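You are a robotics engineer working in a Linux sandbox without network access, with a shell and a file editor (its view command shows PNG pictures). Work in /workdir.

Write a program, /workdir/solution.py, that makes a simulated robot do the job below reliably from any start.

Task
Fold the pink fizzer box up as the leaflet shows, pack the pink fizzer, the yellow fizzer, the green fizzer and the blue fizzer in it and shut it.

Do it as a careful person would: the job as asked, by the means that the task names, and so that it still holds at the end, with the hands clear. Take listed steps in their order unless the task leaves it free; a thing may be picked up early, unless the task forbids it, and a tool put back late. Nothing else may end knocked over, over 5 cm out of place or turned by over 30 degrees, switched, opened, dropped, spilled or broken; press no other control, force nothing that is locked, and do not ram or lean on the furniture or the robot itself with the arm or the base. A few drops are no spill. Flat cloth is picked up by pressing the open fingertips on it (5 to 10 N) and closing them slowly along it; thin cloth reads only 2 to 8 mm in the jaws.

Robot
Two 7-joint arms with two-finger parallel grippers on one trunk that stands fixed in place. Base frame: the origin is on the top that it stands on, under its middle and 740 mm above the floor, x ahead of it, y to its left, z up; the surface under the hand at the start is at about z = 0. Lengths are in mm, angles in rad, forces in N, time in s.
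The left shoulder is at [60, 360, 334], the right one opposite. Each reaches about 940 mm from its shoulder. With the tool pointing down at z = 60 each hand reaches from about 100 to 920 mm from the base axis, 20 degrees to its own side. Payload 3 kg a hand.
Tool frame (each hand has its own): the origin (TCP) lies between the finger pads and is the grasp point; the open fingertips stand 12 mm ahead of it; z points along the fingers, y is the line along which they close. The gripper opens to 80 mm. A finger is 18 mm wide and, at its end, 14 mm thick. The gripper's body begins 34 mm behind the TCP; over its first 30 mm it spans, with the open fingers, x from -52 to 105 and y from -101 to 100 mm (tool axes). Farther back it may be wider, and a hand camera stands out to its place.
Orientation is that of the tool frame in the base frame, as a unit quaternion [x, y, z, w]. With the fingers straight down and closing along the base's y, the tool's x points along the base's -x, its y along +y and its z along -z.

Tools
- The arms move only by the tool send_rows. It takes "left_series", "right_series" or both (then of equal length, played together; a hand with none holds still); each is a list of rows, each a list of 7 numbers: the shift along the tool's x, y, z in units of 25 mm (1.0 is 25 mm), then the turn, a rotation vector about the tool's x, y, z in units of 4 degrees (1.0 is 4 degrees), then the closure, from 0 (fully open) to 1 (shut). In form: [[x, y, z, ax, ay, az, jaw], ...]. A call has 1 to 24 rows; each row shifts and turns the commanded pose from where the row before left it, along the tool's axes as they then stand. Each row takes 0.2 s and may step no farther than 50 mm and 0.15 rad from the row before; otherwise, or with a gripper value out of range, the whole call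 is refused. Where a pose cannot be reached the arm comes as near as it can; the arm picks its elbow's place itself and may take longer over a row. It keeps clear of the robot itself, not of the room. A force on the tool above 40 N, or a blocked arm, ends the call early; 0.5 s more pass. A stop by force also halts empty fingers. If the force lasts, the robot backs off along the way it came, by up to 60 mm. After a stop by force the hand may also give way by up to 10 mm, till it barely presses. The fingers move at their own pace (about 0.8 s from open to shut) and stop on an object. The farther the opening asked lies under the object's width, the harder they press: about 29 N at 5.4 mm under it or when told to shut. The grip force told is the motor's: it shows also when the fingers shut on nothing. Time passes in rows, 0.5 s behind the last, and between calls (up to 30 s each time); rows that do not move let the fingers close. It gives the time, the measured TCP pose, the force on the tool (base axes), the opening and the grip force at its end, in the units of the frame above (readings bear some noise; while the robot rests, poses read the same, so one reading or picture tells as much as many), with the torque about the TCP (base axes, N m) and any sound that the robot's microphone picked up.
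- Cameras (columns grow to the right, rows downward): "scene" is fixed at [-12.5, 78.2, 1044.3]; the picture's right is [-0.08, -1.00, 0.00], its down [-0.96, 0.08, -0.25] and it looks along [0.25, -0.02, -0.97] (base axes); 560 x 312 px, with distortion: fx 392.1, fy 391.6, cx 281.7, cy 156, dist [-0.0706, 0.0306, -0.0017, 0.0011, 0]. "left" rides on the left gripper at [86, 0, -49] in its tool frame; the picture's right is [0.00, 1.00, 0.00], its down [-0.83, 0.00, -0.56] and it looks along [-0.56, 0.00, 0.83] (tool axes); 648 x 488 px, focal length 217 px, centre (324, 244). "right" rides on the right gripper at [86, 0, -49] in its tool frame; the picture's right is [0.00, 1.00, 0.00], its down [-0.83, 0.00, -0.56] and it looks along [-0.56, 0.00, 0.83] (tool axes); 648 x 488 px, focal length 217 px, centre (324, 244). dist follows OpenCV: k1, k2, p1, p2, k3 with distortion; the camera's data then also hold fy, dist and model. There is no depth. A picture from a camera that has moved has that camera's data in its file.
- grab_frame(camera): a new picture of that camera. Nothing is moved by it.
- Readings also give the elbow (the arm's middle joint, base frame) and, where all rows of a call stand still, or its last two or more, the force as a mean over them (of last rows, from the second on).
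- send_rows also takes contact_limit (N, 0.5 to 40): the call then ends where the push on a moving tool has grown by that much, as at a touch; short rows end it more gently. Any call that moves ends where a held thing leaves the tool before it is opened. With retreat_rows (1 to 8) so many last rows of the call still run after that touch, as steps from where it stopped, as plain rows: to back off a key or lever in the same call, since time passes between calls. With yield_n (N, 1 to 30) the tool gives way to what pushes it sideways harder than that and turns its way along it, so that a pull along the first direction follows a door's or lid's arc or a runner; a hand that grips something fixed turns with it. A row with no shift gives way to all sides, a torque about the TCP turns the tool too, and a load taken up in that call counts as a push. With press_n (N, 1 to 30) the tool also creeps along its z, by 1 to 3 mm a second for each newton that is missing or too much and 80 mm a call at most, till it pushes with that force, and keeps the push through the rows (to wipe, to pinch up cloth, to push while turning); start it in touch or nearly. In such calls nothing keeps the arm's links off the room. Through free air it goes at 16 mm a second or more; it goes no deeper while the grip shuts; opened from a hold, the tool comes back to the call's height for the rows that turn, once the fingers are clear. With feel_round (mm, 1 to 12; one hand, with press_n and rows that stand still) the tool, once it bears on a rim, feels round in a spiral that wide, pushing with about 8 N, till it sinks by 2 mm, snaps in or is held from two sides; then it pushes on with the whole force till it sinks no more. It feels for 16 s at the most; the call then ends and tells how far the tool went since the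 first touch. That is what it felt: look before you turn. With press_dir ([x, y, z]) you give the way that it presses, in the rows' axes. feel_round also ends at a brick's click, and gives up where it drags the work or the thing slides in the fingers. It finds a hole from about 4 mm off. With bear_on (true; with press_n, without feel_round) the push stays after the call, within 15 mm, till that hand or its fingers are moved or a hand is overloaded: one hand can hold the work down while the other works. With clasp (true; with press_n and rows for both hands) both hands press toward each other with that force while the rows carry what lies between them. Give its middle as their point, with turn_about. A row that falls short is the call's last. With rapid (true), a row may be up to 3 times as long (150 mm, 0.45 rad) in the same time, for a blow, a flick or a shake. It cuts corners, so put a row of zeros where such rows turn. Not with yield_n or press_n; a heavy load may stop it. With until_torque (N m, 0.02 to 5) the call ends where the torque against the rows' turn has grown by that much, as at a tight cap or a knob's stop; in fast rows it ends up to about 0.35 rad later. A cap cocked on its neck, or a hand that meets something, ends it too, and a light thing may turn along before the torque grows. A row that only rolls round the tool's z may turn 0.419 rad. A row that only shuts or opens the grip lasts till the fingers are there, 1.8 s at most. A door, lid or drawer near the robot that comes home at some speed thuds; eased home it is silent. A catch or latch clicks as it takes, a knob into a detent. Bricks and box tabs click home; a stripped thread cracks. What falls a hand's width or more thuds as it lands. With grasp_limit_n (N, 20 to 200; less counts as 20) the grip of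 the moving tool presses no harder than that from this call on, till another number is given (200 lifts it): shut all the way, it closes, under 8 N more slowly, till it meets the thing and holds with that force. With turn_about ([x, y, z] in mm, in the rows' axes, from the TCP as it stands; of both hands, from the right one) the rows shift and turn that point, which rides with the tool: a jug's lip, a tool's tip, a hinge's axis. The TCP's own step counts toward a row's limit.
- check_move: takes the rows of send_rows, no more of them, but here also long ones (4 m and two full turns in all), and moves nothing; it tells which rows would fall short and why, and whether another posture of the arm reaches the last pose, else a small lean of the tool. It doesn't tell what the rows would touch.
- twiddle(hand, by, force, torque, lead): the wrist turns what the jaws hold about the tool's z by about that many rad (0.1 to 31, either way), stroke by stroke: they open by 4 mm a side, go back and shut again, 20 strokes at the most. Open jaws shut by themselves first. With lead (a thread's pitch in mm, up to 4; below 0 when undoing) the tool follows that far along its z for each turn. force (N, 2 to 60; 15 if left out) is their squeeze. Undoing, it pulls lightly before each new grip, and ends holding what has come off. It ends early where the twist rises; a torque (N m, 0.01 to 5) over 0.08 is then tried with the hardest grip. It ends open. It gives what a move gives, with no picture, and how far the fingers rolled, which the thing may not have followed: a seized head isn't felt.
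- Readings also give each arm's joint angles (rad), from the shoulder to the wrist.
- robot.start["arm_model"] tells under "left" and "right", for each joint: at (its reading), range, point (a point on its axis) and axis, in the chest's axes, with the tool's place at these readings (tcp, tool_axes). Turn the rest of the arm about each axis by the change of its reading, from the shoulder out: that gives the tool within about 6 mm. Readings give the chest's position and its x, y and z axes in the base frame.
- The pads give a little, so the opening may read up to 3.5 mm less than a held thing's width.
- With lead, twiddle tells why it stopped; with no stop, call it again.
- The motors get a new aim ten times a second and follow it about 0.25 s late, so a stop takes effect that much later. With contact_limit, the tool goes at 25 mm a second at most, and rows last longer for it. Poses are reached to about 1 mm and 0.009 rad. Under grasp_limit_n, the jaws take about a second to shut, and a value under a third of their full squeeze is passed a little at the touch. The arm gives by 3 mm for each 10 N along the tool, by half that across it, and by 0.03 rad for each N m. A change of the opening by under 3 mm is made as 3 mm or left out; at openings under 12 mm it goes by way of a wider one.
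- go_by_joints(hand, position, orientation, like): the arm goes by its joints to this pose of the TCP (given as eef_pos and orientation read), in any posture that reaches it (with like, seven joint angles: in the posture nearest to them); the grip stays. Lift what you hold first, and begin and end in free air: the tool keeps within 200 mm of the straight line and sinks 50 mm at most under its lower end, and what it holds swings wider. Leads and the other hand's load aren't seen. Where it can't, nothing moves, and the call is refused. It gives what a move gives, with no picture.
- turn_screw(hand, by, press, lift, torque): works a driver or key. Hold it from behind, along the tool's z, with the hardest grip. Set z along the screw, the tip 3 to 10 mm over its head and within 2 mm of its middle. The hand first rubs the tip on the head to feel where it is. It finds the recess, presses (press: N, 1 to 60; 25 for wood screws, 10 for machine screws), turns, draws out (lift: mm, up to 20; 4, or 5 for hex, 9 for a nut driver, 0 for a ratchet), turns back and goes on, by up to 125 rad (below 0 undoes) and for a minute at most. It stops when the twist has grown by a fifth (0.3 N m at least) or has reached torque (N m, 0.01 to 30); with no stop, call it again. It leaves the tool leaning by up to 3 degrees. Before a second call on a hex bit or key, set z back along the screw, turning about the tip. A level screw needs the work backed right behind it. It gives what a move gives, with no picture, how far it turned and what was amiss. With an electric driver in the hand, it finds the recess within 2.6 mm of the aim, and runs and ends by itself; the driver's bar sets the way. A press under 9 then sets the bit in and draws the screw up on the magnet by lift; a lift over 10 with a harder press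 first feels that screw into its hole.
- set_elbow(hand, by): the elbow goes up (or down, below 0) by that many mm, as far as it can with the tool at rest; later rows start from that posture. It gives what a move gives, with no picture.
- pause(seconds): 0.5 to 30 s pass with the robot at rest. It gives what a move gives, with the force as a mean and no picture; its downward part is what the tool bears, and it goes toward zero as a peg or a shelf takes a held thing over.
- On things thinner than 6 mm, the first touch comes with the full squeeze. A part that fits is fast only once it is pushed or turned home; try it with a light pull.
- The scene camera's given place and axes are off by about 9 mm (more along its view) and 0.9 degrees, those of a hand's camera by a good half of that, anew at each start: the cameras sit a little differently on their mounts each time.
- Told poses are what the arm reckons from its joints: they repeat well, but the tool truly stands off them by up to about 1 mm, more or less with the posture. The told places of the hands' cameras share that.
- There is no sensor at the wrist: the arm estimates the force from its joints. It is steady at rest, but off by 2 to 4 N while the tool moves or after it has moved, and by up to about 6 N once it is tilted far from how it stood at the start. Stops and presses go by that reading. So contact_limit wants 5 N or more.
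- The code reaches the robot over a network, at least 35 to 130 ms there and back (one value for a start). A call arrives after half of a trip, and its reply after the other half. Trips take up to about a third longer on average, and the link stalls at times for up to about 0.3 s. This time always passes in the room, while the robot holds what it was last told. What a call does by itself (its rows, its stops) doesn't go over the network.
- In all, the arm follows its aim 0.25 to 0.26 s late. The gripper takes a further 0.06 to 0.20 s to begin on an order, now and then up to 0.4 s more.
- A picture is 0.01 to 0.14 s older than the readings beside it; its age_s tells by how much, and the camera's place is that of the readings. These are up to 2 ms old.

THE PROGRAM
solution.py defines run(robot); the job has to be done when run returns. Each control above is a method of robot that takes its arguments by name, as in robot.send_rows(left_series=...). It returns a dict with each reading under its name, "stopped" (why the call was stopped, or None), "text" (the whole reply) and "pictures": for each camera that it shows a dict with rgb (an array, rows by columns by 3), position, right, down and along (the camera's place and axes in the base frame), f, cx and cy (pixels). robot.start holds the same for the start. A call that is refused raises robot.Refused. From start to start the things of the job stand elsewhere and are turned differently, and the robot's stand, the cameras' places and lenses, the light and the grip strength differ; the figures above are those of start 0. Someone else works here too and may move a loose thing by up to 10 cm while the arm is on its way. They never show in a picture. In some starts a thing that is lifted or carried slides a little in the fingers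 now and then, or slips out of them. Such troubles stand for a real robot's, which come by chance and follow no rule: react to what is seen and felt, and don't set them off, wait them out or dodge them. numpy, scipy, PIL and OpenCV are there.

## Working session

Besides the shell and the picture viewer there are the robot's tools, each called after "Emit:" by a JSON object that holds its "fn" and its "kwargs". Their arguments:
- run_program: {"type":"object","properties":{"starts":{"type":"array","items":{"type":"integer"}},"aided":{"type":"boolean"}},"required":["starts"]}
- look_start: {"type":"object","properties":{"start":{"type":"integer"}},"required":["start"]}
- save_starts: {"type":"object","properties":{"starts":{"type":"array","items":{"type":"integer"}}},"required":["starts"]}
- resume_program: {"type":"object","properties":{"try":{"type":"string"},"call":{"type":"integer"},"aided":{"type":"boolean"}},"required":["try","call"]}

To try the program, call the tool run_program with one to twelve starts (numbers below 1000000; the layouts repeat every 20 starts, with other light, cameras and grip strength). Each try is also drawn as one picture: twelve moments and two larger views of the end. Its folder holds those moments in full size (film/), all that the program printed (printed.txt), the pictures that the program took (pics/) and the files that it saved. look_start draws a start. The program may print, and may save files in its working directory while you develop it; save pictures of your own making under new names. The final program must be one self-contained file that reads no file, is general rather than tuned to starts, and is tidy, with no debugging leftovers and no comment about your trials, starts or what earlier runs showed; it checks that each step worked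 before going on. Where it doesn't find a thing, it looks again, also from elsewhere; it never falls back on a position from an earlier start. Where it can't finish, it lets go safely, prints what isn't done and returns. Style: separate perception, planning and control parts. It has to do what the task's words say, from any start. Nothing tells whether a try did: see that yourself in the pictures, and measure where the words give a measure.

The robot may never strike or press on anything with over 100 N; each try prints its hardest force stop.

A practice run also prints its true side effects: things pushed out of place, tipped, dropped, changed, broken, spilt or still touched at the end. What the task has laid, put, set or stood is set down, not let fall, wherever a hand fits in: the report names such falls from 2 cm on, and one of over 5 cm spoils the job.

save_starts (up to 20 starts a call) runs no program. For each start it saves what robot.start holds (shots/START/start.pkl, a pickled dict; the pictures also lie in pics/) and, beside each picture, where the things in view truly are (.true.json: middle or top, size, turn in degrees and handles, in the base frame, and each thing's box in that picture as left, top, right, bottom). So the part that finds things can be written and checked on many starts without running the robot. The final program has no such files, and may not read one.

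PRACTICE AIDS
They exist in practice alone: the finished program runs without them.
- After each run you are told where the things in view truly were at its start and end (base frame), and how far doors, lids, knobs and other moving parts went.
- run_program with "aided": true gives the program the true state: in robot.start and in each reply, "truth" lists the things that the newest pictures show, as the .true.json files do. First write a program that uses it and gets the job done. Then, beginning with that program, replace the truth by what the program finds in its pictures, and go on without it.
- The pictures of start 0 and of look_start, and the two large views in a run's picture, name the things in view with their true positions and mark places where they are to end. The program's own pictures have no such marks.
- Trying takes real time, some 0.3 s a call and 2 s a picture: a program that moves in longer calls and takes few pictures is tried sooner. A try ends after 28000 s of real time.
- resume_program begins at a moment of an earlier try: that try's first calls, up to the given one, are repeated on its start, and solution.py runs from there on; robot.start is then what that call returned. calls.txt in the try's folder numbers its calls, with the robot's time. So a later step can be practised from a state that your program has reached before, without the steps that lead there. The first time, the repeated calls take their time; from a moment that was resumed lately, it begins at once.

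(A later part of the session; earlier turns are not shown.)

```bash
cd /workdir && ls -la . src dev && wc -l src/* dev/*.py && cat src/10_geometry.py
```

```text
.:
total 148
drwxr-xr-x  10 agent agent  4096 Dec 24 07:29 .
drwxr-xr-x  22 root  root   4096 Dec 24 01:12 ..
drwxr-xr-x   2 agent agent  4096 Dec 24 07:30 __pycache__
drwxr-xr-x   2 agent agent  4096 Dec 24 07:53 dev
-rw-r--r--   1 agent agent 35395 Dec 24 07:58 looks.pkl
drwxr-xr-x   2 agent agent  4096 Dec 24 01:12 pics
drwxr-xr-x 111 agent agent  4096 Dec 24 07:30 runs
drwxr-xr-x  22 agent agent  4096 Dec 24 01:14 shots
-rw-r--r--   1 agent agent     0 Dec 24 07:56 shots.pkl
-rw-r--r--   1 agent agent 70215 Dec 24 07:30 solution.py
drwxr-xr-x   2 agent agent  4096 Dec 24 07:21 src
drwxr-xr-x   3 agent agent  4096 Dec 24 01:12 start0
drwxr-xr-x   2 agent agent  4096 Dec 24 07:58 w

dev:
total 180
drwxr-xr-x  2 agent agent 4096 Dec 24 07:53 .
drwxr-xr-x 10 agent agent 4096 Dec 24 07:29 ..
-rw-r--r--  1 agent agent 1385 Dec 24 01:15 base0.py
-rw-r--r--  1 agent agent 4303 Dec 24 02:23 base1.py
-rw-r--r--  1 agent agent  567 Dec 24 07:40 best.py
-rw-r--r--  1 agent agent 3268 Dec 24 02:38 coll.py
-rw-r--r--  1 agent agent 2611 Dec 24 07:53 dry.py
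-rw-r--r--  1 agent agent 1001 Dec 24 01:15 e1.py
-rw-r--r--  1 agent agent 1314 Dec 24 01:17 e2.py
-rw-r--r--  1 agent agent  891 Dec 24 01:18 e3.py
-rw-r--r--  1 agent agent 1083 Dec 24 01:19 e4.py
-rw-r--r--  1 agent agent  967 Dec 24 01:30 e5.py
-rw-r--r--  1 agent agent  821 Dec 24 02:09 e6.py
-rw-r--r--  1 agent agent 1988 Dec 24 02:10 e7.py
-rw-r--r--  1 agent agent 1398 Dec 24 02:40 e8.py
-rw-r--r--  1 agent agent 1955 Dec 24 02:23 e9.py
-rw-r--r--  1 agent agent 2253 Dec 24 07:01 env.py
-rw-r--r--  1 agent agent 1816 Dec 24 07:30 f0.py
-rw-r--r--  1 agent agent  573 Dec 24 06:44 f1.py
-rw-r--r--  1 agent agent   60 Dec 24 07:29 f2.py
-rw-r--r--  1 agent agent 1497 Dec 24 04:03 f3.py
-rw-r--r--  1 agent agent  555 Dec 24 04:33 gaps.py
-rw-r--r--  1 agent agent 1248 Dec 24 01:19 hv.py
-rw-r--r--  1 agent agent 2152 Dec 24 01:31 kin.py
-rw-r--r--  1 agent agent 1262 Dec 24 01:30 kin0.py
-rw-r--r--  1 agent agent 1902 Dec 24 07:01 lay.py
-rwxr-xr-x  1 agent agent   46 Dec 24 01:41 lg
-rw-r--r--  1 agent agent  153 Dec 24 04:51 lgs
-rw-r--r--  1 agent agent 1314 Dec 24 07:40 maps.py
-rwxr-xr-x  1 agent agent  111 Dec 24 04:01 mk
-rw-r--r--  1 agent agent  829 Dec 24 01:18 mont.py
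-rw-r--r--  1 agent agent 4358 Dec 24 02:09 ops1.py
-rw-r--r--  1 agent agent 4794 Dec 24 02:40 ops2.py
-rw-r--r--  1 agent agent  456 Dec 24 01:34 pre.py
-rw-r--r--  1 agent agent  423 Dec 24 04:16 rs
-rw-r--r--  1 agent agent 4640 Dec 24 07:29 shim.py
-rw-r--r--  1 agent agent 1905 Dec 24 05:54 shut2.py
-rw-r--r--  1 agent agent  414 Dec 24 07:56 t.py
-rw-r--r--  1 agent agent  168 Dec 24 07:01 t2.py
-rw-r--r--  1 agent agent  173 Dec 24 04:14 tail.py
-rw-r--r--  1 agent agent  900 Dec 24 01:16 viz.py

src:
total 84
drwxr-xr-x  2 agent agent  4096 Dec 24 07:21 .
drwxr-xr-x 10 agent agent  4096 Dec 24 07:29 ..
-rw-r--r--  1 agent agent 13907 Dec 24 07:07 10_geometry.py
-rw-r--r--  1 agent agent 16532 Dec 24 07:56 30_planning.py
-rw-r--r--  1 agent agent  5763 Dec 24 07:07 40_control.py
-rw-r--r--  1 agent agent 24624 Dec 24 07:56 50_steps.py
-rw-r--r--  1 agent agent  4058 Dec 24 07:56 60_job.py
   324 src/10_geometry.py
   324 src/30_planning.py
   143 src/40_control.py
   541 src/50_steps.py
    95 src/60_job.py
    29 dev/base0.py
    74 dev/base1.py
     7 dev/best.py
    56 dev/coll.py
    42 dev/dry.py
    25 dev/e1.py
    31 dev/e2.py
    20 dev/e3.py
    24 dev/e4.py
    21 dev/e5.py
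    16 dev/e6.py
    32 dev/e7.py
    17 dev/e8.py
    31 dev/e9.py
    42 dev/env.py
    32 dev/f0.py
     9 dev/f1.py
     2 dev/f2.py
    23 dev/f3.py
     8 dev/gaps.py
    23 dev/hv.py
    38 dev/kin.py
    22 dev/kin0.py
    27 dev/lay.py
    18 dev/maps.py
    16 dev/mont.py
    84 dev/ops1.py
    77 dev/ops2.py
     6 dev/pre.py
    63 dev/shim.py
    27 dev/shut2.py
     7 dev/t.py
     3 dev/t2.py
     5 dev/tail.py
    17 dev/viz.py
  2401 total
"""Fold the pink fizzer box, pack the four fizzers in it and shut it.

Lengths are in mm, forces in N and angles in degrees; only joint angles are in rad.
The parts of this file: geometry, perception, planning, control, the steps and the job.
"""
import itertools
import re
from contextlib import suppress
from dataclasses import dataclass, field, replace

import cv2
import numpy as np
from scipy import ndimage
from scipy.optimize import least_squares
from scipy.spatial import cKDTree
from scipy.spatial.transform import Rotation

# ======================================================================================
# Geometry: poses, the robot's arms and the box's blank
# ======================================================================================

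HANDS = ("left", "right")
OTHER = {"left": "right", "right": "left"}
OWN_SIDE = {"left": 1, "right": -1}
UP = np.array([0.0, 0.0, 1.0])
TIP = 12.0          # how far the fingertips stand ahead of the TCP
FINGER = 14.0       # a fingertip's thickness
WIDE = 80.0         # the gripper's full opening


def cosd(angle):
    return np.cos(np.radians(angle))


def sind(angle):
    return np.sin(np.radians(angle))


def wrap(angle):
    return (angle + 180) % 360 - 180


def heading(azimuth):
    return np.array([cosd(azimuth), sind(azimuth), 0.0])


def turn(axis, angle):
    return cv2.Rodrigues(np.radians(angle) * np.asarray(axis, float))[0]


class Pose:
    """A frame. As an aim for a hand it may also name the gripper's opening."""

    def __init__(self, p=(0, 0, 0), R=np.eye(3), width=None):
        self.p, self.R, self.width = np.array(p, float), R, width

    def __matmul__(self, other):
        return Pose(self.apply(other.p), self.R @ other.R, other.width)

    def apply(self, points):
        return np.asarray(points, float) @ self.R.T + self.p

    def inverse(self):
        return Pose(-self.R.T @ self.p, self.R.T)

    def moved(self, x=0.0, y=0.0, z=0.0):
        return Pose(self.p + (x, y, z), self.R, self.width)

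    def raised_to(self, z):
        return self.moved(z=max(0.0, z - self.p[2]))

    def opened(self, width):
        return Pose(self.p, self.R, width)


def spin_between(start, goal):
    """The rotation vector, in rad, that turns one pose's axes into another's."""
    return Rotation.from_matrix(goal.R @ start.R.T).as_rotvec()


def on_table(x, y, yaw):
    return Pose((x, y, 0), turn(UP, yaw))


def tool_at(point, camera=0.0, pitch=0.0, roll=0.0, width=None, touch=(0, 0, TIP)):
    """The pose that puts the tool's point `touch` at `point`, fingers down.

    The camera stands toward the azimuth `camera`; the hand leans toward its camera by
    `pitch` and toward the tool's +y by `roll`.
    """
    R = (turn(UP, camera - 180) @ turn((0, 1, 0), -pitch) @ turn((1, 0, 0), -roll)
         @ np.diag([-1.0, 1.0, -1.0]))
    return Pose(np.asarray(point, float) - R @ touch, R, width)


def _beads(link, start, end, radius, count):
    return [(link, centre, radius) for centre in np.linspace(start, end, count)]


class Arm:
    """Kinematics of one arm, and its shape as a string of spheres."""

    UPPER, FORE, ELBOW, WRIST, REACH = 316.0, 384.0, 82.5, 88.0, 207.0
    OFFSETS = np.array([(0, 0, 0), (0, 0, 0), (0, 0, UPPER), (ELBOW, 0, 0),
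                        (-ELBOW, 0, FORE), (0, 0, 0), (-WRIST, 0, REACH)])
    LINKS = (_beads(0, (0, -72, 0), (0, 72, 0), 66, 3)
             + _beads(2, (0, 0, -245), (0, 0, -80), 60, 4)
             + _beads(3, (0, -55, 0), (0, 55, 0), 60, 3)
             + _beads(4, (0, 0, -300), (0, 0, -220), 60, 3)
             + _beads(4, (0, 40, -180), (0, 40, -180), 48, 1)
             + _beads(4, (0, 75, -130), (0, 85, -60), 34, 3)
             + _beads(4, (0, 50, 0), (0, 80, 0), 52, 2)
             + _beads(5, (0, 0, 0), (-40, 0, 0), 50, 2)
             + _beads(5, (-88, 0, -36), (-88, 0, 64), 46, 4))
    HAND = (_beads(6, (0, -62, -122), (0, -62, -122), 34, 1)
            + _beads(6, (0, -72, -60), (0, 72, -60), 31, 7)
            + _beads(6, (0, -78, -80), (0, 78, -80), 26, 7)
            + _beads(6, (-38, 0, -52), (-38, 0, -72), 22, 2)
            + _beads(6, (93, 0, -60), (93, 0, -60), 22, 1)
            + _beads(6, (45, 0, -82), (70, 0, -72), 10, 3)
            + _beads(6, (0, -47, -10), (0, 47, -10), 14, 2))
    RADII = np.array([radius for _, _, radius in LINKS + HAND])

    def __init__(self, hand, start):
        model = start["arm_model"][hand]
        self.shoulder = np.add(start["chest position"], model["point"][0])
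        self.limits = np.array(model["range"], float)
        self.mirror = -OWN_SIDE[hand]
        self.signs = np.array([self.mirror, 1] * 3 + [self.mirror], float)
        self.beads = [np.reshape([centre for i, centre, _ in self.LINKS + self.HAND if i == link], (-1, 3))
                      * (1, self.mirror, 1) for link in range(7)]

    def margin(self, postures):
        """How far each posture stays from the nearest joint limit."""
        return np.minimum(postures - self.limits[:, 0], self.limits[:, 1] - postures).min(-1)

    def frames(self, postures):
        """The origin and the axes of each link; the last origin is the TCP."""
        q = np.asarray(postures, float) * self.signs
        cos, sin = np.cos(q)[..., None], np.sin(q)[..., None]
        origin, R, frames = self.shoulder, np.zeros((*q.shape[:-1], 3, 3)) + np.eye(3), []
        for i, offset in enumerate(self.OFFSETS):
            origin, c, s = origin + R @ offset, cos[..., i, :], sin[..., i, :]
            x, y, z = np.moveaxis(R, -1, 0)
            R = np.stack((c * x - s * z, y, s * x + c * z) if i % 2 else
                         (c * x + s * y, c * y - s * x, z), -1)
            frames.append((origin, R))
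        return frames

    def spheres(self, postures):
        """The centres of the arm's spheres for each posture."""
        return np.concatenate([origin[..., None, :] + beads @ np.swapaxes(R, -1, -2)
                               for beads, (origin, R) in zip(self.beads, self.frames(postures))], -2)

    def follow(self, postures, shift, spin=np.zeros(3)):
        """The postures after the tool has shifted and turned, with the least joint motion."""
        count = 2 + int(max(np.abs(shift).max() / 50, np.abs(spin).max() / 0.25))
        frames = self.frames(postures)
        start, start_R = frames[-1]
        for part in np.r_[1:count + 1, count] / count:
            origins = np.stack([origin for origin, _ in frames], -2)
            axes = np.stack([R[..., 2 - i % 2] for i, (_, R) in enumerate(frames)], -2)
            tcp, R = frames[-1]
            jacobian = np.concatenate([np.cross(axes, tcp[:, None] - origins) / 1000, axes], -1)
            goal_R = Rotation.from_rotvec(part * spin).as_matrix() @ start_R
            error = np.c_[(start + part * shift - tcp) / 1000, np.cross(R, goal_R, axis=1).sum(2) / 2]
            weights = np.linalg.solve(np.swapaxes(jacobian, 1, 2) @ jacobian + 1e-4 * np.eye(6),
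                                      error[..., None])
            postures = postures + (jacobian @ weights)[..., 0] * self.signs
            frames = self.frames(postures)
        return postures

    def postures(self, pose, samples=120):
        """All postures that reach a pose, sampled along the last joint's range."""
        q7 = np.linspace(*self.limits[6], samples) * self.signs[6]
        tool = pose.R[:, 2]
        aside = np.outer(np.cos(q7), pose.R[:, 0]) - np.outer(np.sin(q7), pose.R[:, 1])
        axis6 = np.cross(tool, aside)
        wrist = pose.p - self.REACH * tool + self.WRIST * aside - self.shoulder
        span = np.linalg.norm(wrist, axis=1)
        ray = wrist / span[:, None]
        upper, fore = np.hypot(self.ELBOW, (self.UPPER, self.FORE))
        kinks = np.arctan2(self.ELBOW, (self.UPPER, self.FORE))

        def between(a, b, axis):
            return np.arctan2((np.cross(a, b) * axis).sum(1), (a * b).sum(1))

        found = []
        with np.errstate(invalid="ignore"):
            q4 = kinks.sum() + np.arccos((span**2 - upper**2 - fore**2) / (2 * upper * fore))
            bend = q4 - np.arctan2(self.ELBOW + fore * np.sin(q4 - kinks[1]),
                                   self.UPPER + fore * np.cos(q4 - kinks[1]))
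            along, across = ray @ tool, -(ray * aside).sum(1)
            for wrist_sign, shoulder_sign in itertools.product((1, -1), repeat=2):
                q6 = np.arctan2(across, along) + wrist_sign * np.arccos(
                    np.cos(bend) / np.hypot(along, across))
                q6 = (q6 + 1.5) % (2 * np.pi) - 1.5
                axis5 = np.outer(np.cos(q6), tool) - np.sin(q6)[:, None] * aside
                axis4 = np.cross(ray, axis5) / np.sin(bend)[:, None]
                axis3 = (np.cos(q4)[:, None] * axis5
                         - np.sin(q4)[:, None] * np.cross(axis4, axis5))
                q2 = shoulder_sign * np.arccos(axis3[:, 2])
                q1 = np.arctan2(shoulder_sign * axis3[:, 1], shoulder_sign * axis3[:, 0])
                axis2 = np.c_[-np.sin(q1), np.cos(q1), 0 * q1]
                found.append(np.c_[q1, q2, between(axis2, axis4, axis3), q4,
                                   between(axis4, axis6, axis5), q6, q7] * self.signs)
            found = np.vstack(found)
            return found[self.margin(found) > 0]


def _ring(centre, radius):
    return [centre + radius * heading(azimuth) for azimuth in range(0, 360, 20)]


# Surface points of the camera mast (its foot, its bar and its pole) and of the arms' columns.
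TRUNK = np.vstack([_ring((0, 0, z), 46) for z in (0, 20, 40)]
                  + [list(itertools.product(range(-120, 81, 10), (-23, 0, 23), (88, 105)))]
                  + [_ring((15 - 0.2 * z, 0, z), 20) for z in range(105, 700, 20)]
                  + [_ring((x, 360 * side, z), radius) for side in (1, -1) for x, z, radius in
                     [(40, 0, 100)] + [(60, z, 80 if z < 100 else 70) for z in range(0, 220, 30)]])

CARD = 3.0          # the card's thickness
HEIGHT = 46.0       # the folded box's height
COLOURS = ("pink", "yellow", "green", "blue")
FIZZER_RADIUS, FIZZER_HEIGHT = 22.0, 17.0


@dataclass(frozen=True)
class Panel:
    """A panel of the flat blank: x runs across it, y from the base toward the lid."""

    parent: str
    crease: tuple       # a point of the crease that joins it to its parent
    azimuth: float      # the way in which it reaches out from that crease
    outline: np.ndarray

    @property
    def frame(self):
        """On the table under the crease, with x along the flat panel."""
        return on_table(*self.crease, self.azimuth)

    @property
    def length(self):
        return ((self.outline - self.crease) @ heading(self.azimuth)[:2]).max()


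def _blank():
    def across(half):
        return np.array(half + [(-x, y) for x, y in half[::-1]], float)

    panels = {
        "base": Panel("", (0, 0), 0, across([(81.5, -74), (81.5, 74)])),
        "front wall": Panel("base", (0, -74), -90, across([(82, -117), (82, -74)])),
        "wall top": Panel("front wall", (0, -117), -90, across([(79, -124), (79, -117)])),
        "inner wall": Panel("wall top", (0, -124), -90, across([(78, -167), (78, -124)])),
        "back wall": Panel("base", (0, 74), 90, across([(82, 74), (82, 117)])),
        "lid": Panel("back wall", (0, 117), 90, across([(77, 117), (77, 255)])),
        "lid flap": Panel("lid", (0, 255), 90, across([(71, 255), (60, 290)])),
    }
    for word, sign in (("right", 1), ("left", -1)):
        side, outward = f"{word} side", 90 - 90 * sign
        for name, parent, crease, azimuth, outline in (
            ("side", "base", (81.5, 0), outward,
             [(81.5, -71), (125, -71), (125, 71), (81.5, 71)]),
            ("front ear", side, (103, -70.7), -90,
             [(84, -128), (114, -128), (123, -109), (123, -70.7), (84, -70.7)]),
            ("back ear", side, (103, 70.7), 90,
             [(84, 70.7), (123, 70.7), (123, 102), (114, 121), (84, 121)]),
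            ("lid wing", "lid", (77, 198), outward,
             [(77, 122), (80, 122), (112, 162), (112, 235), (100, 249), (77, 249)]),
        ):
            panels[f"{word} {name}"] = Panel(parent, (sign * crease[0], crease[1]), azimuth,
                                             (np.array(outline, float) * (sign, 1))[::sign])
    return panels


BLANK = _blank()
CREASES = tuple(name for name, panel in BLANK.items() if panel.parent)


@dataclass(frozen=True)
class Box:
    """Where the box's base lies, and how far each crease is folded."""

    x: float
    y: float
    yaw: float
    folds: dict = field(default_factory=lambda: dict.fromkeys(CREASES, 0.0))

    @property
    def frame(self):
        return on_table(self.x, self.y, self.yaw)

    @property
    def place(self):
        return np.array([self.x, self.y, self.yaw])

    def placed(self, place):
        return Box(*place, self.folds)

    def folded(self, folds):
        return replace(self, folds={**self.folds, **folds})

    def placements(self):
        """For each panel, the map from the flat blank to the base frame."""
        placed = {"base": self.frame}
        for name in CREASES:
            panel = BLANK[name]
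            pivot = np.array([*panel.crease, CARD / 2])
            R = turn(heading(panel.azimuth - 90), self.folds[name])
            placed[name] = placed[panel.parent] @ Pose(pivot - R @ pivot, R)
        return placed

    def edge_points(self, spacing):
        """Points all along the panels' edges, in the base frame."""
        points = []
        for name, placement in self.placements().items():
            corners = np.pad(BLANK[name].outline, ((0, 0), (0, 1)), constant_values=CARD / 2)
            for a, b in zip(corners, np.roll(corners, -1, 0)):
                count = int(np.linalg.norm(b - a) / spacing) + 1
                points.append(placement.apply(np.linspace(a, b, count, endpoint=False)))
        return np.vstack(points)
```

```bash
cd /workdir && cat src/30_planning.py
```

```text
# ======================================================================================
# Planning: which hand does what and in which posture, and where the box should lie
# ======================================================================================

TRAVEL_HEIGHT = 250.0
WATCH = {"left": tool_at((350, 130, TRAVEL_HEIGHT), 90, -15),
         "right": tool_at((400, -220, TRAVEL_HEIGHT), -90, -15)}
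SURVEY = [{hand: tool_at((x, y * side - 20, 340), camera * side, -18) for hand, side in OWN_SIDE.items()}
          for x, y, camera in ((400, 230, 180), (380, 190, 90), (410, 200, 10))]
ASIDE = {hand: tool_at((330, 330 * side, 400), 90 * side) for hand, side in OWN_SIDE.items()}
AWAY = {hand: tool_at((340, 640 * side, 400), 90 * side) for hand, side in OWN_SIDE.items()}


class Trouble(Exception):
    """A step could not be planned or did not go as planned."""


def manners(spins=(0, 180), leans=(0,)):
    """Ways of holding the hand, turned and leant about its fingertips, that do the same work."""
    return [Pose((0, 0, TIP - 6.5 * abs(sind(lean))), turn(UP, spin) @ turn((0, 1, 0), lean))
            @ Pose((0, 0, -TIP)) for spin in spins for lean in leans]


def held(pose, manner):
    return (pose @ manner).opened(pose.width)


def entry_over(hand, pose, alone):
    """Where a hand travels to before it comes down to a pose."""
    if pose.p[2] >= TRAVEL_HEIGHT:
        return pose
    return pose.raised_to(TRAVEL_HEIGHT).moved(alone * np.clip(280 - pose.p[0], 0, 90), 25 * OWN_SIDE[hand])


@dataclass
class Role:
    """One hand's part in a step: its key poses, in a frame that is fixed to the box."""

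    frame: Pose
    keys: list
    manners: list = field(default_factory=manners)
    hand_gap: float = 10.0      # how near this hand may come to the other hand


@dataclass
class Course:
    """One way for one arm to play a role."""

    hand: str
    manner: Pose
    entry: Pose
    posture: np.ndarray     # at the entry
    spheres: np.ndarray     # by pose: the entry, halfway down, then the role's keys
    merit: float


def goals_of(cast):
    return {course.hand: (course.entry, course.posture) for course in cast}


def arm_gaps(first, second, hand_gap=np.inf):
    """The least gap between two arms for each pair of their sphere sets.

    The two hands themselves don't count as long as they stay `hand_gap` apart.
    """
    a, b = first.reshape(-1, 3), second.reshape(-1, 3)
    squares = (a * a).sum(1)[:, None] + (b * b).sum(1) - 2 * a @ b.T
    count, links = len(Arm.RADII), len(Arm.LINKS)
    gaps = np.sqrt(np.abs(squares)).reshape(-1, count, len(b) // count, count)
    gaps -= (Arm.RADII[:, None] + Arm.RADII)[:, None]
    hands = gaps[:, links:, :, links:]
    hands[hands > hand_gap] = np.inf
    return gaps.min(1).min(-1).reshape(first.shape[:-2] + second.shape[:-2])


class Planner:
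    def __init__(self, start):
        self.arms = {hand: Arm(hand, start) for hand in HANDS}
        self.watching = {hand: self.easy_posture(hand, WATCH[hand]) for hand in HANDS}
        self.aside = {hand: self.easy_posture(hand, ASIDE[hand]) for hand in HANDS}
        self.set_obstacles(np.zeros((0, 3)))

    def set_obstacles(self, points):
        """Takes the surface points of all that must not be touched; adds the trunk."""
        self.obstacles = cKDTree(np.vstack([points, TRUNK]))
        self.idle = {hand: [replace(course, merit=course.merit - 60 * i)
                            for i, pose in enumerate((WATCH, ASIDE, AWAY))
                            for course in self.courses(hand, [pose[hand]], [Pose()])] for hand in HANDS}

    def clearance(self, spheres):
        distance = self.obstacles.query(spheres, distance_upper_bound=120)[0]
        return (distance - Arm.RADII).min(-1)

    def courses(self, hand, keys, choices, spare=0, alone=True):
        """The best ways for an arm to go through these poses, in any of these manners."""
        arm, entry = self.arms[hand], entry_over(hand, keys[0], alone)
        starts = []
        for manner in choices:
            q = arm.postures(held(entry, manner), 90)
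            q = q[(abs(q[:, 0] - 0.8) < 1.7) & (abs(q[:, 2]) < 1.3) & (abs(q[:, 4]) < 1.75)
                  & (arm.margin(q) > 0.22 + 0.02 * spare)]
            starts += [(manner, posture) for posture in q[::1 + len(q) // 8]]
        if not starts:
            return []
        poses = [entry, Pose((entry.p + keys[0].p) / 2, entry.R)] + keys
        offsets = np.array([manner.p for manner, _ in starts])
        track = [np.array([posture for _, posture in starts])]
        for a, b in zip(poses, poses[1:]):
            track.append(arm.follow(track[-1], b.apply(offsets) - a.apply(offsets), spin_between(a, b)))
        track = np.array(track)
        spheres = arm.spheres(track).astype(np.float32)
        margin, room = arm.margin(track).min(0), self.clearance(spheres).min(0)
        heights = (spheres[..., 2] - Arm.RADII).min(0)
        good = ((margin > 0.12 + 0.07 * spare) & (room > 8 + 6 * spare)
                & (abs(np.diff(track, axis=0)).max((0, 2)) < 1.6) & (track[..., 3].min(0) > 0.85)
                & (heights[:, :len(Arm.LINKS)].min(1) > 55) & (heights[:, :-2].min(1) > 5))
        merit = (100 * np.minimum(margin, 0.4) + 0.6 * np.minimum(room, 40)
                 - 8 * abs(track[..., [2, 4]]).max(0).sum(1))
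        return [Course(hand, manner, held(entry, manner), posture, spheres[:, i], merit[i])
                for i, (manner, posture) in enumerate(starts) if good[i]]

    def cast(self, frame, roles, spare=0):
        """Gives each role a hand and a posture. Returns the two hands' courses, or None.

        The higher `spare`, the more room has to be left to spare.
        """
        casts, hand_gap = [], min(role.hand_gap for role in roles)
        keys = [[frame @ role.frame @ key for key in role.keys] for role in roles]
        for hand in HANDS:
            if len(roles) > 1 and (keys[0][0].p[1] - keys[1][0].p[1]) * OWN_SIDE[hand] < -140:
                continue
            firsts = self.courses(hand, keys[0], roles[0].manners, spare, len(roles) == 1)
            seconds = firsts and (self.idle[OTHER[hand]] if len(roles) == 1 else
                                  self.courses(OTHER[hand], keys[1], roles[1].manners, spare, False))
            if not seconds:
                continue
            a, b = (np.array([course.spheres for course in courses]) for courses in (firsts, seconds))
            gaps = np.min([arm_gaps(a[:, i], b[:, i], hand_gap) for i in (0, 1, 2, -1)], 0)
            merit = np.add.outer(*([course.merit for course in courses] for courses in (firsts, seconds)))
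            hope = np.where(gaps < 12 + 8 * spare, -np.inf, merit + np.minimum(gaps, 70))
            for index in np.argsort(-hope, None)[:min(12, np.isfinite(hope).sum())]:
                i, j = np.unravel_index(index, hope.shape)
                gap = min(gaps[i, j], arm_gaps(a[i, 2:], b[j, 2:], hand_gap).min())
                if gap >= 12 + 8 * spare:
                    casts.append((merit[i, j] + min(gap, 70), (firsts[i], seconds[j])))
        for _, cast in sorted(casts, key=lambda entry: -entry[0])[:4]:
            if self.route(self.watching, goals_of(cast))[1] > 3:
                return cast
        return None

    def way_up(self, now, rises):
        """The shifts by which the hands best rise by so much, away from all that is near."""
        sideways = np.array([0 * UP] + [length * heading(azimuth) for length in (35, 80)
                                        for azimuth in range(0, 360, 45)])
        shifts = {hand: sideways * (rises[hand] > 0) + rises[hand] * UP for hand in HANDS}
        postures = {hand: np.tile(now[hand], (len(sideways), 1)) for hand in HANDS}
        merit = -0.1 * np.add.outer(*[np.linalg.norm(sideways, axis=1)] * 2)
        for _ in range(4):
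            spheres, room = [], []
            for hand, arm in self.arms.items():
                postures[hand] = arm.follow(postures[hand], shifts[hand] / 4)
                spheres.append(arm.spheres(postures[hand]))
                room.append(np.minimum(self.clearance(spheres[-1]), 200 * arm.margin(postures[hand])))
            least = np.minimum(arm_gaps(*spheres), np.minimum.outer(*room))
            merit -= 0.1 * np.maximum(0, 35 - least) ** 2
        best = np.unravel_index(merit.argmax(), merit.shape)
        return {hand: shifts[hand][i] for hand, i in zip(HANDS, best)}

    def easy_posture(self, hand, pose):
        """The posture for a pose in free air with the elbow upright."""
        q = self.arms[hand].postures(pose, 300)
        q = q[(abs(q[:, 0] - 0.8) < 1.9) & (self.arms[hand].margin(q) > 0.22)]
        if not len(q):
            raise Trouble("a pose is out of reach")
        return q[np.argmin(abs(q[:, 2]) + 0.3 * abs(q[:, 4]))]

    def route(self, now, goals, barred=()):
        """Orders the joint moves to `goals` (hand: pose and posture), stepping aside if need be.

        The first move is to none of the `barred` poses. Returns the moves and the least gap.
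        """
        direct = [(hand, *goal) for hand, goal in goals.items()]
        aside = [(hand, ASIDE[hand], self.aside[hand]) for hand in goals]
        best = (), -np.inf
        for count in range(len(aside) + 1):
            for first, then in itertools.product(itertools.permutations(aside, count),
                                                 itertools.permutations(direct)):
                state, least = dict(now), -np.inf if (first + then)[0][1] in barred else np.inf
                for hand, _, posture in first + then:
                    swept = self.arms[hand].spheres(np.linspace(state[hand], posture, 16)[1:])
                    still = self.arms[OTHER[hand]].spheres(state[OTHER[hand]])
                    least = min(least, arm_gaps(swept, still).min(), self.clearance(swept).min())
                    state[hand] = posture
                if least > best[1]:
                    best = first + then, least
            if best[1] > 8:
                break
        return best


def plan_grasps(planner, centre, around):
    """The best few grasps of a fizzer: within an arm's reach, and clear of the points around it."""
    around, rated = cKDTree(around), []
    fingers = [(0, sign * y, z) for sign in (1, -1) for y, z in ((36, TIP - 3), (42, -5), (48, -25))]
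    for camera, lean in itertools.product(range(0, 360, 15), (0, 16, -16, -30)):
        grasp = tool_at(centre - (3.5 - 0.06 * abs(lean)) * UP, camera, lean, width=58)
        body = around.query(grasp.apply([bead for _, bead, _ in Arm.HAND[:-2]]))[0]
        room = min(around.query(grasp.apply(fingers))[0].min() - 10,
                   (body - Arm.RADII[len(Arm.LINKS):-2]).min() + 6)
        if room > -2:
            merits = [course.merit for hand in HANDS
                      for course in planner.courses(hand, [grasp.raised_to(60)], [Pose()])]
            if merits:
                rated.append((max(merits) + 6 * min(room, 5) - 0.8 * abs(lean), grasp))
    grasps = []
    for _, grasp in sorted(rated, key=lambda entry: -entry[0]):
        if all(grasp.R[:, 0] @ other.R[:, 0] < 0.7 for other in grasps):
            grasps.append(grasp)
    return grasps[:4]


class Floor:
    """The room that the blank has on the table, by its place (x, y, yaw)."""

    LOW, CELL, SHAPE = np.array([-200, -800, 0]), np.array([10, 10, 5]), (110, 170, 72)
    MARGIN = 22.0

    def __init__(self, obstacles, box):
        taken = np.zeros(self.SHAPE[:2], bool)
        cells = self.cells(obstacles[obstacles[:, 2] < 70])
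        taken[cells[:2]] = True
        distance = ndimage.distance_transform_edt(~taken) * self.CELL[0]
        distance = np.pad(distance, 32)
        points = replace(box, x=0, y=0, yaw=0).edge_points(25)
        self.room = np.zeros(self.SHAPE, np.float32)
        for k in range(self.SHAPE[2]):
            shifts = np.unique(np.rint(points @ turn(UP, 5 * k)[:2].T / 10).astype(int) + 32, axis=0)
            self.room[..., k] = np.min([distance[i:i + self.SHAPE[0], j:j + self.SHAPE[1]]
                                        for i, j in shifts], 0)

    def cells(self, places):
        i, j, k = np.moveaxis(np.rint((places - self.LOW) / self.CELL).astype(int), -1, 0)
        return i.clip(0, self.SHAPE[0] - 1), j.clip(0, self.SHAPE[1] - 1), k % self.SHAPE[2]

    def explore(self, place, station, ways, allowed, depth=6):
        """Searches breadth first where the blank gets by sliding along parts of the ways.

        It goes on from the places nearest to `station` and from a sample of the others.
        `ways` holds shifts in the blank's own frame, by way and stride; `allowed` tells which
        of them can be made first. Returns the places, how many slides each takes, and the
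        way and stride of its first slide.
        """
        places, firsts, found = np.array([place], float), None, []
        seen = np.zeros(np.array(self.SHAPE) // 2, bool)
        for count in range(1, depth + 1):
            x, y, yaw = places.T[..., None, None]
            ends = np.stack([x + cosd(yaw) * ways[..., 0] - sind(yaw) * ways[..., 1],
                             y + sind(yaw) * ways[..., 0] + cosd(yaw) * ways[..., 1],
                             yaw + ways[..., 2]], -1)
            least = np.minimum(self.MARGIN, self.room[self.cells(places)])[:, None, None]
            clear = np.minimum.accumulate(self.room[self.cells(ends)] >= least, -1)
            clear &= (abs(ends[..., 0] - 360) < 160) & (abs(ends[..., 1]) < 330)
            origin, way, stride = np.nonzero(clear & allowed if count == 1 else clear)
            order = np.argsort(stride, kind="stable")
            places = ends[origin, way, stride][order]
            firsts = (np.c_[way, stride] if count == 1 else firsts[origin])[order]
            cells = np.ravel_multi_index(np.array(self.cells(places)) // 2, seen.shape)
            cells, index = np.unique(cells, return_index=True)
            index = index[~seen.flat[cells]]
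            seen.flat[cells] = True
            places, firsts = places[index], firsts[index]
            found.append((places, np.full(len(places), count), firsts))
            order, beam = np.argsort(apart(places, station)), 200000 // allowed.size
            order = np.r_[order[:beam], order[beam::1 + len(order) // beam]]
            places, firsts = places[order], firsts[order]
        return map(np.concatenate, zip(*found))


def apart(places, place):
    """How far places (x, y, yaw) of the box are from one, a degree counting as 3 mm."""
    shift = np.asarray(places, float) - place
    return np.hypot(np.hypot(shift[..., 0], shift[..., 1]), 3 * wrap(shift[..., 2]))


def plan_slide(planner, box, steps, slides, spare, patience):
    """The first slide toward a place where the arms have room for one of the steps.

    It tries so many places at the most, beginning at the steps' station.
    """
    floor = Floor(planner.obstacles.data, box)
    spots = {slide.spot: replace(slide, way=np.zeros((1, 3))) for slide in slides}
    spots = [spot for spot, slide in spots.items() if planner.cast(box.frame, slide.roles(box))]
    slides = [slide for slide in slides if slide.spot in spots]
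    if not slides:
        raise Trouble("no hand gets at the box")
    ways = np.array([slide.way for slide in slides])
    allowed = np.ones(ways.shape[:2], bool)
    cramped = [box.place]

    def roomy(place):
        if apart(cramped, place).min() < 12 + 0.25 * len(cramped) or len(cramped) > patience:
            return False
        there = box.placed(place)
        if any(planner.cast(there.frame, step.roles(there), spare) for step in steps):
            return True
        cramped.append(place)
        return False

    for _ in range(40):
        places, counts, firsts = floor.explore(box.place, steps[0].station, ways, allowed)
        cost = 70 * counts + 0.25 * apart(places, box.place) + apart(places, steps[0].station)
        clear = floor.room[floor.cells(places)] >= floor.MARGIN
        best = next((i for i in np.argsort(cost) if clear[i] and roomy(places[i])), None)
        if best is None:
            break
        way, stride = firsts[best]
        slide = replace(slides[way], way=ways[way, :stride + 1])
        log('   slide',way,stride,'to',places[best],'in',counts[best],'tested',len(cramped))  # DEV
        if planner.cast(box.frame, slide.roles(box)):
            return slide
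        allowed[way, stride // 2:] = False
    raise Trouble("no place was found where the arms have room")
```

```bash
cd /workdir && cat src/40_control.py src/60_job.py
```

```text
# ======================================================================================
# Control: the two hands, driven by poses
# ======================================================================================

STIFFNESS = 2.6     # N for each mm by which a hand is aimed into what it touches


class Halted(Trouble):
    """A move ended early."""


def row_between(start, goal):
    """The row that takes a hand from one aim to the next."""
    return np.r_[(goal.p - start.p) @ start.R / 25, np.degrees(spin_between(start, goal)) @ start.R / 4,
                 np.clip(1 - goal.width / WIDE, 0, 1)].tolist()


class Drive:
    """Turns poses in the base frame into the robot's calls and keeps its readings."""

    def __init__(self, robot):
        self.robot, self.reading, self.heard = robot, robot.start, ""
        self.aims = {hand: self.pose(hand) for hand in HANDS}

    def pose(self, hand):
        return Pose(self.reading[f"{hand}_eef_pos"],
                    Rotation.from_quat(self.reading[f"{hand}_orientation"]).as_matrix(),
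                    self.reading[f"{hand}_width"])

    def postures(self):
        return {hand: np.array(self.reading[f"{hand}_joint angles"]) for hand in HANDS}

    def picture(self, camera):
        return self.robot.grab_frame(camera=camera)["pictures"][camera]

    def move(self, paths, step=40.0, despite=("blocked",), **options):
        """Takes each hand through its poses, `step` mm a row, and goes on `despite` some stops."""
        aims, restarts = self._subdivide(paths, step), 0
        while aims:
            batch = [dict(self.aims)] + aims[:24]
            self.aims.update(batch[-1])
            try:
                self._call(self.robot.send_rows, **options,
                           **{f"{hand}_series": [row_between(a[hand], b[hand]) for a, b in zip(batch, batch[1:])]
                              for hand in paths})
                aims = aims[24:]
            except Halted as halt:
                row, restarts = re.match(r"stopped in row (\d+)", str(halt)), restarts + 1
                if not row or restarts > 2 or not any(words in str(halt) for words in despite):
                    raise
                aims = self._subdivide({hand: [aim[hand] for aim in aims[int(row[1]) - 1:]]
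                                        for hand in paths}, step)

    def _subdivide(self, paths, step):
        """The hands' aims row by row; they keep in step with each other."""
        aims = [self.aims]
        for goals in zip(*paths.values()):
            legs = [(hand, aims[-1][hand], goal, spin_between(aims[-1][hand], goal))
                    for hand, goal in zip(paths, goals)]
            count = int(np.ceil(max(max(np.linalg.norm(goal.p - start.p) / step, np.linalg.norm(spin) / 0.13, 1)
                                    for _, start, goal, spin in legs) - 1e-6))
            for part in np.arange(1, count + 1) / count:
                aims.append({hand: Pose(start.p + part * (goal.p - start.p),
                                        Rotation.from_rotvec(part * spin).as_matrix() @ start.R,
                                        start.width if goal.width is None else goal.width)
                             for hand, start, goal, spin in legs})
        return aims[1:]

    def by_joints(self, hand, pose, posture):
        if abs(self.postures()[hand] - posture).max() > 0.02:
            self.aims[hand] = pose.opened(self.aims[hand].width)
            self._call(self.robot.go_by_joints, hand=hand, position=pose.p.tolist(),
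                       orientation=Rotation.from_matrix(pose.R).as_quat().tolist(),
                       like=posture.tolist())

    def wait(self, seconds):
        self._call(self.robot.pause, seconds=seconds)

    def _call(self, control, **arguments):
        try:
            self.reading = control(**arguments)
            self.heard += self.reading["text"]
            reason = self.reading["stopped"]
            if "out of reach" in self.reading["text"]:
                reason = "out of reach"
        except self.robot.Refused as refusal:
            reason = f"refused: {refusal}"
        if reason:
            for hand in HANDS:
                self.aims[hand] = self.pose(hand).opened(self.aims[hand].width)
            raise Halted(reason)


@dataclass(eq=False)
class Hand:
    """A hand as a step sees it: in the frame of its role, whatever the manner in which it is held."""

    drive: Drive
    name: str
    frame: Pose
    manner: Pose

    def outward(self, pose):
        return held(self.frame @ pose, self.manner)

    def inward(self, pose):
        return held(self.frame.inverse() @ pose, self.manner.inverse())

    @property
    def aim(self):
        return self.inward(self.drive.aims[self.name])

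    @property
    def pose(self):
        return self.inward(self.drive.pose(self.name))

    @property
    def force(self):
        return self.frame.R.T @ self.drive.reading[f"{self.name}_ft_force"]

    def go(self, *poses, **options):
        together({self: poses}, **options)

    def grip(self, width):
        self.go(self.aim.opened(width))

    def press(self, pose, force):
        """Comes down to a pose in touch and bears on it."""
        self.go(pose.moved(z=14), step=25)
        idle = self.force[2]
        self.go(pose.moved(z=-0.6 * force / STIFFNESS), step=3)
        missing = force - (self.force[2] - idle)
        if missing > 0.85 * force:
            raise Trouble("the hand found nothing to bear on")
        self.go(self.aim.moved(z=-missing / STIFFNESS), step=2)


def together(paths, **options):
    drive = next(iter(paths)).drive
    drive.move({hand.name: [hand.outward(pose) for pose in poses]
                for hand, poses in paths.items()}, **options)


# ======================================================================================
# The job
# ======================================================================================

FOLDING = [
    [FoldAgainstStop(f"{word} side", f"{OTHER[word]} side", 148, 72, (320, -195, 178)) for word in HANDS],
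    FoldEar.choices(),
    [RaiseWall("front wall", word) for word in HANDS],
    [RollFront(word) for word in HANDS],
    [FoldAgainstStop(f"{word} lid wing", f"{OTHER[word]} lid wing", 161, 87, (322, 0, 175))
     for word in HANDS] + [FoldAgainstStop("lid flap", "front wall", 96, 35, (345, -60, 190))],
    [RaiseWall("back wall", word) for word in HANDS],
]


class Job:
    def __init__(self, robot):
        self.drive = Drive(robot)
        self.planner = Planner(robot.start)
        self.eyes = Eyes(robot.start)
        self.box = None

    def travel(self, goals):
        """Takes the arms through free air to `goals`, by another route where one is refused."""
        barred = []
        for _ in range(8):
            moves, gap = self.planner.route(self.drive.postures(), goals, barred)
            if gap < -8:
                self.climb(dict.fromkeys(HANDS, 30.0))
                barred = []
                continue
            try:
                for hand, pose, posture in moves:
                    self.drive.by_joints(hand, pose, posture)
                return
            except Halted:
                barred.append(pose)
        raise Trouble("there is no clear way for the arms")

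    def climb(self, rises):
        shifts = self.planner.way_up(self.drive.postures(), rises)
        paths = {hand: [self.drive.aims[hand].moved(*shifts[hand]).opened(WIDE)] for hand in HANDS}
        try:
            self.drive.move(paths, step=30)
        except Halted:
            for hand in HANDS:
                with suppress(Halted):
                    self.drive.move({hand: paths[hand]}, step=30)

    def let_go(self):
        """Opens the fingers wherever they may be pinching the card."""
        aims = self.drive.aims
        with suppress(Halted):
            self.drive.move({hand: [aim.opened(max(aim.width, 30))] for hand, aim in aims.items()})

    def rise(self):
        """Takes the hands straight up out of the box, then apart to the travel height."""
        aims = self.drive.aims
        if min(aim.p[2] for aim in aims.values()) < 70:
            with suppress(Halted):
                self.drive.move({hand: [aims[hand].raised_to(75)] for hand in HANDS}, step=25)
        rises = {hand: max(0, TRAVEL_HEIGHT - aims[hand].p[2]) for hand in HANDS}
        if max(rises.values()) > 15:
            self.climb(rises)

    def look(self):
        self.rise()
        self.travel({hand: (WATCH[hand], self.planner.watching[hand]) for hand in HANDS})
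        self.box = self.eyes.look(self.drive)
        self.planner.set_obstacles(self.eyes.obstacles)

    def enter(self, roles):
        """Brings the hands over the first poses of their roles."""
        cast = self.planner.cast(self.box.frame, roles)
        if not cast:
            raise Trouble("the arms have no room for it")
        self.travel(goals_of(cast))
        hands = [Hand(self.drive, course.hand, self.box.frame @ role.frame, course.manner)
                 for course, role in zip(cast, roles)]
        together({hand: [role.keys[0].raised_to(90)] for hand, role in zip(hands, roles)}, step=25)
        return hands

    def next_move(self, steps):
        """One of the steps, or else a slide of the box that makes room for them."""
        for spare, patience in ((0.8, 40), (0, 300)):
            for step in steps:
                if self.planner.cast(self.box.frame, step.roles(self.box), spare):
                    return step
            for slide in (Drag, Shove):
                with suppress(Trouble):
                    return plan_slide(self.planner, self.box, steps, slide.choices(self.box),
                                      spare + 0.6, patience)
        raise Trouble("no place was found where the arms have room")
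```

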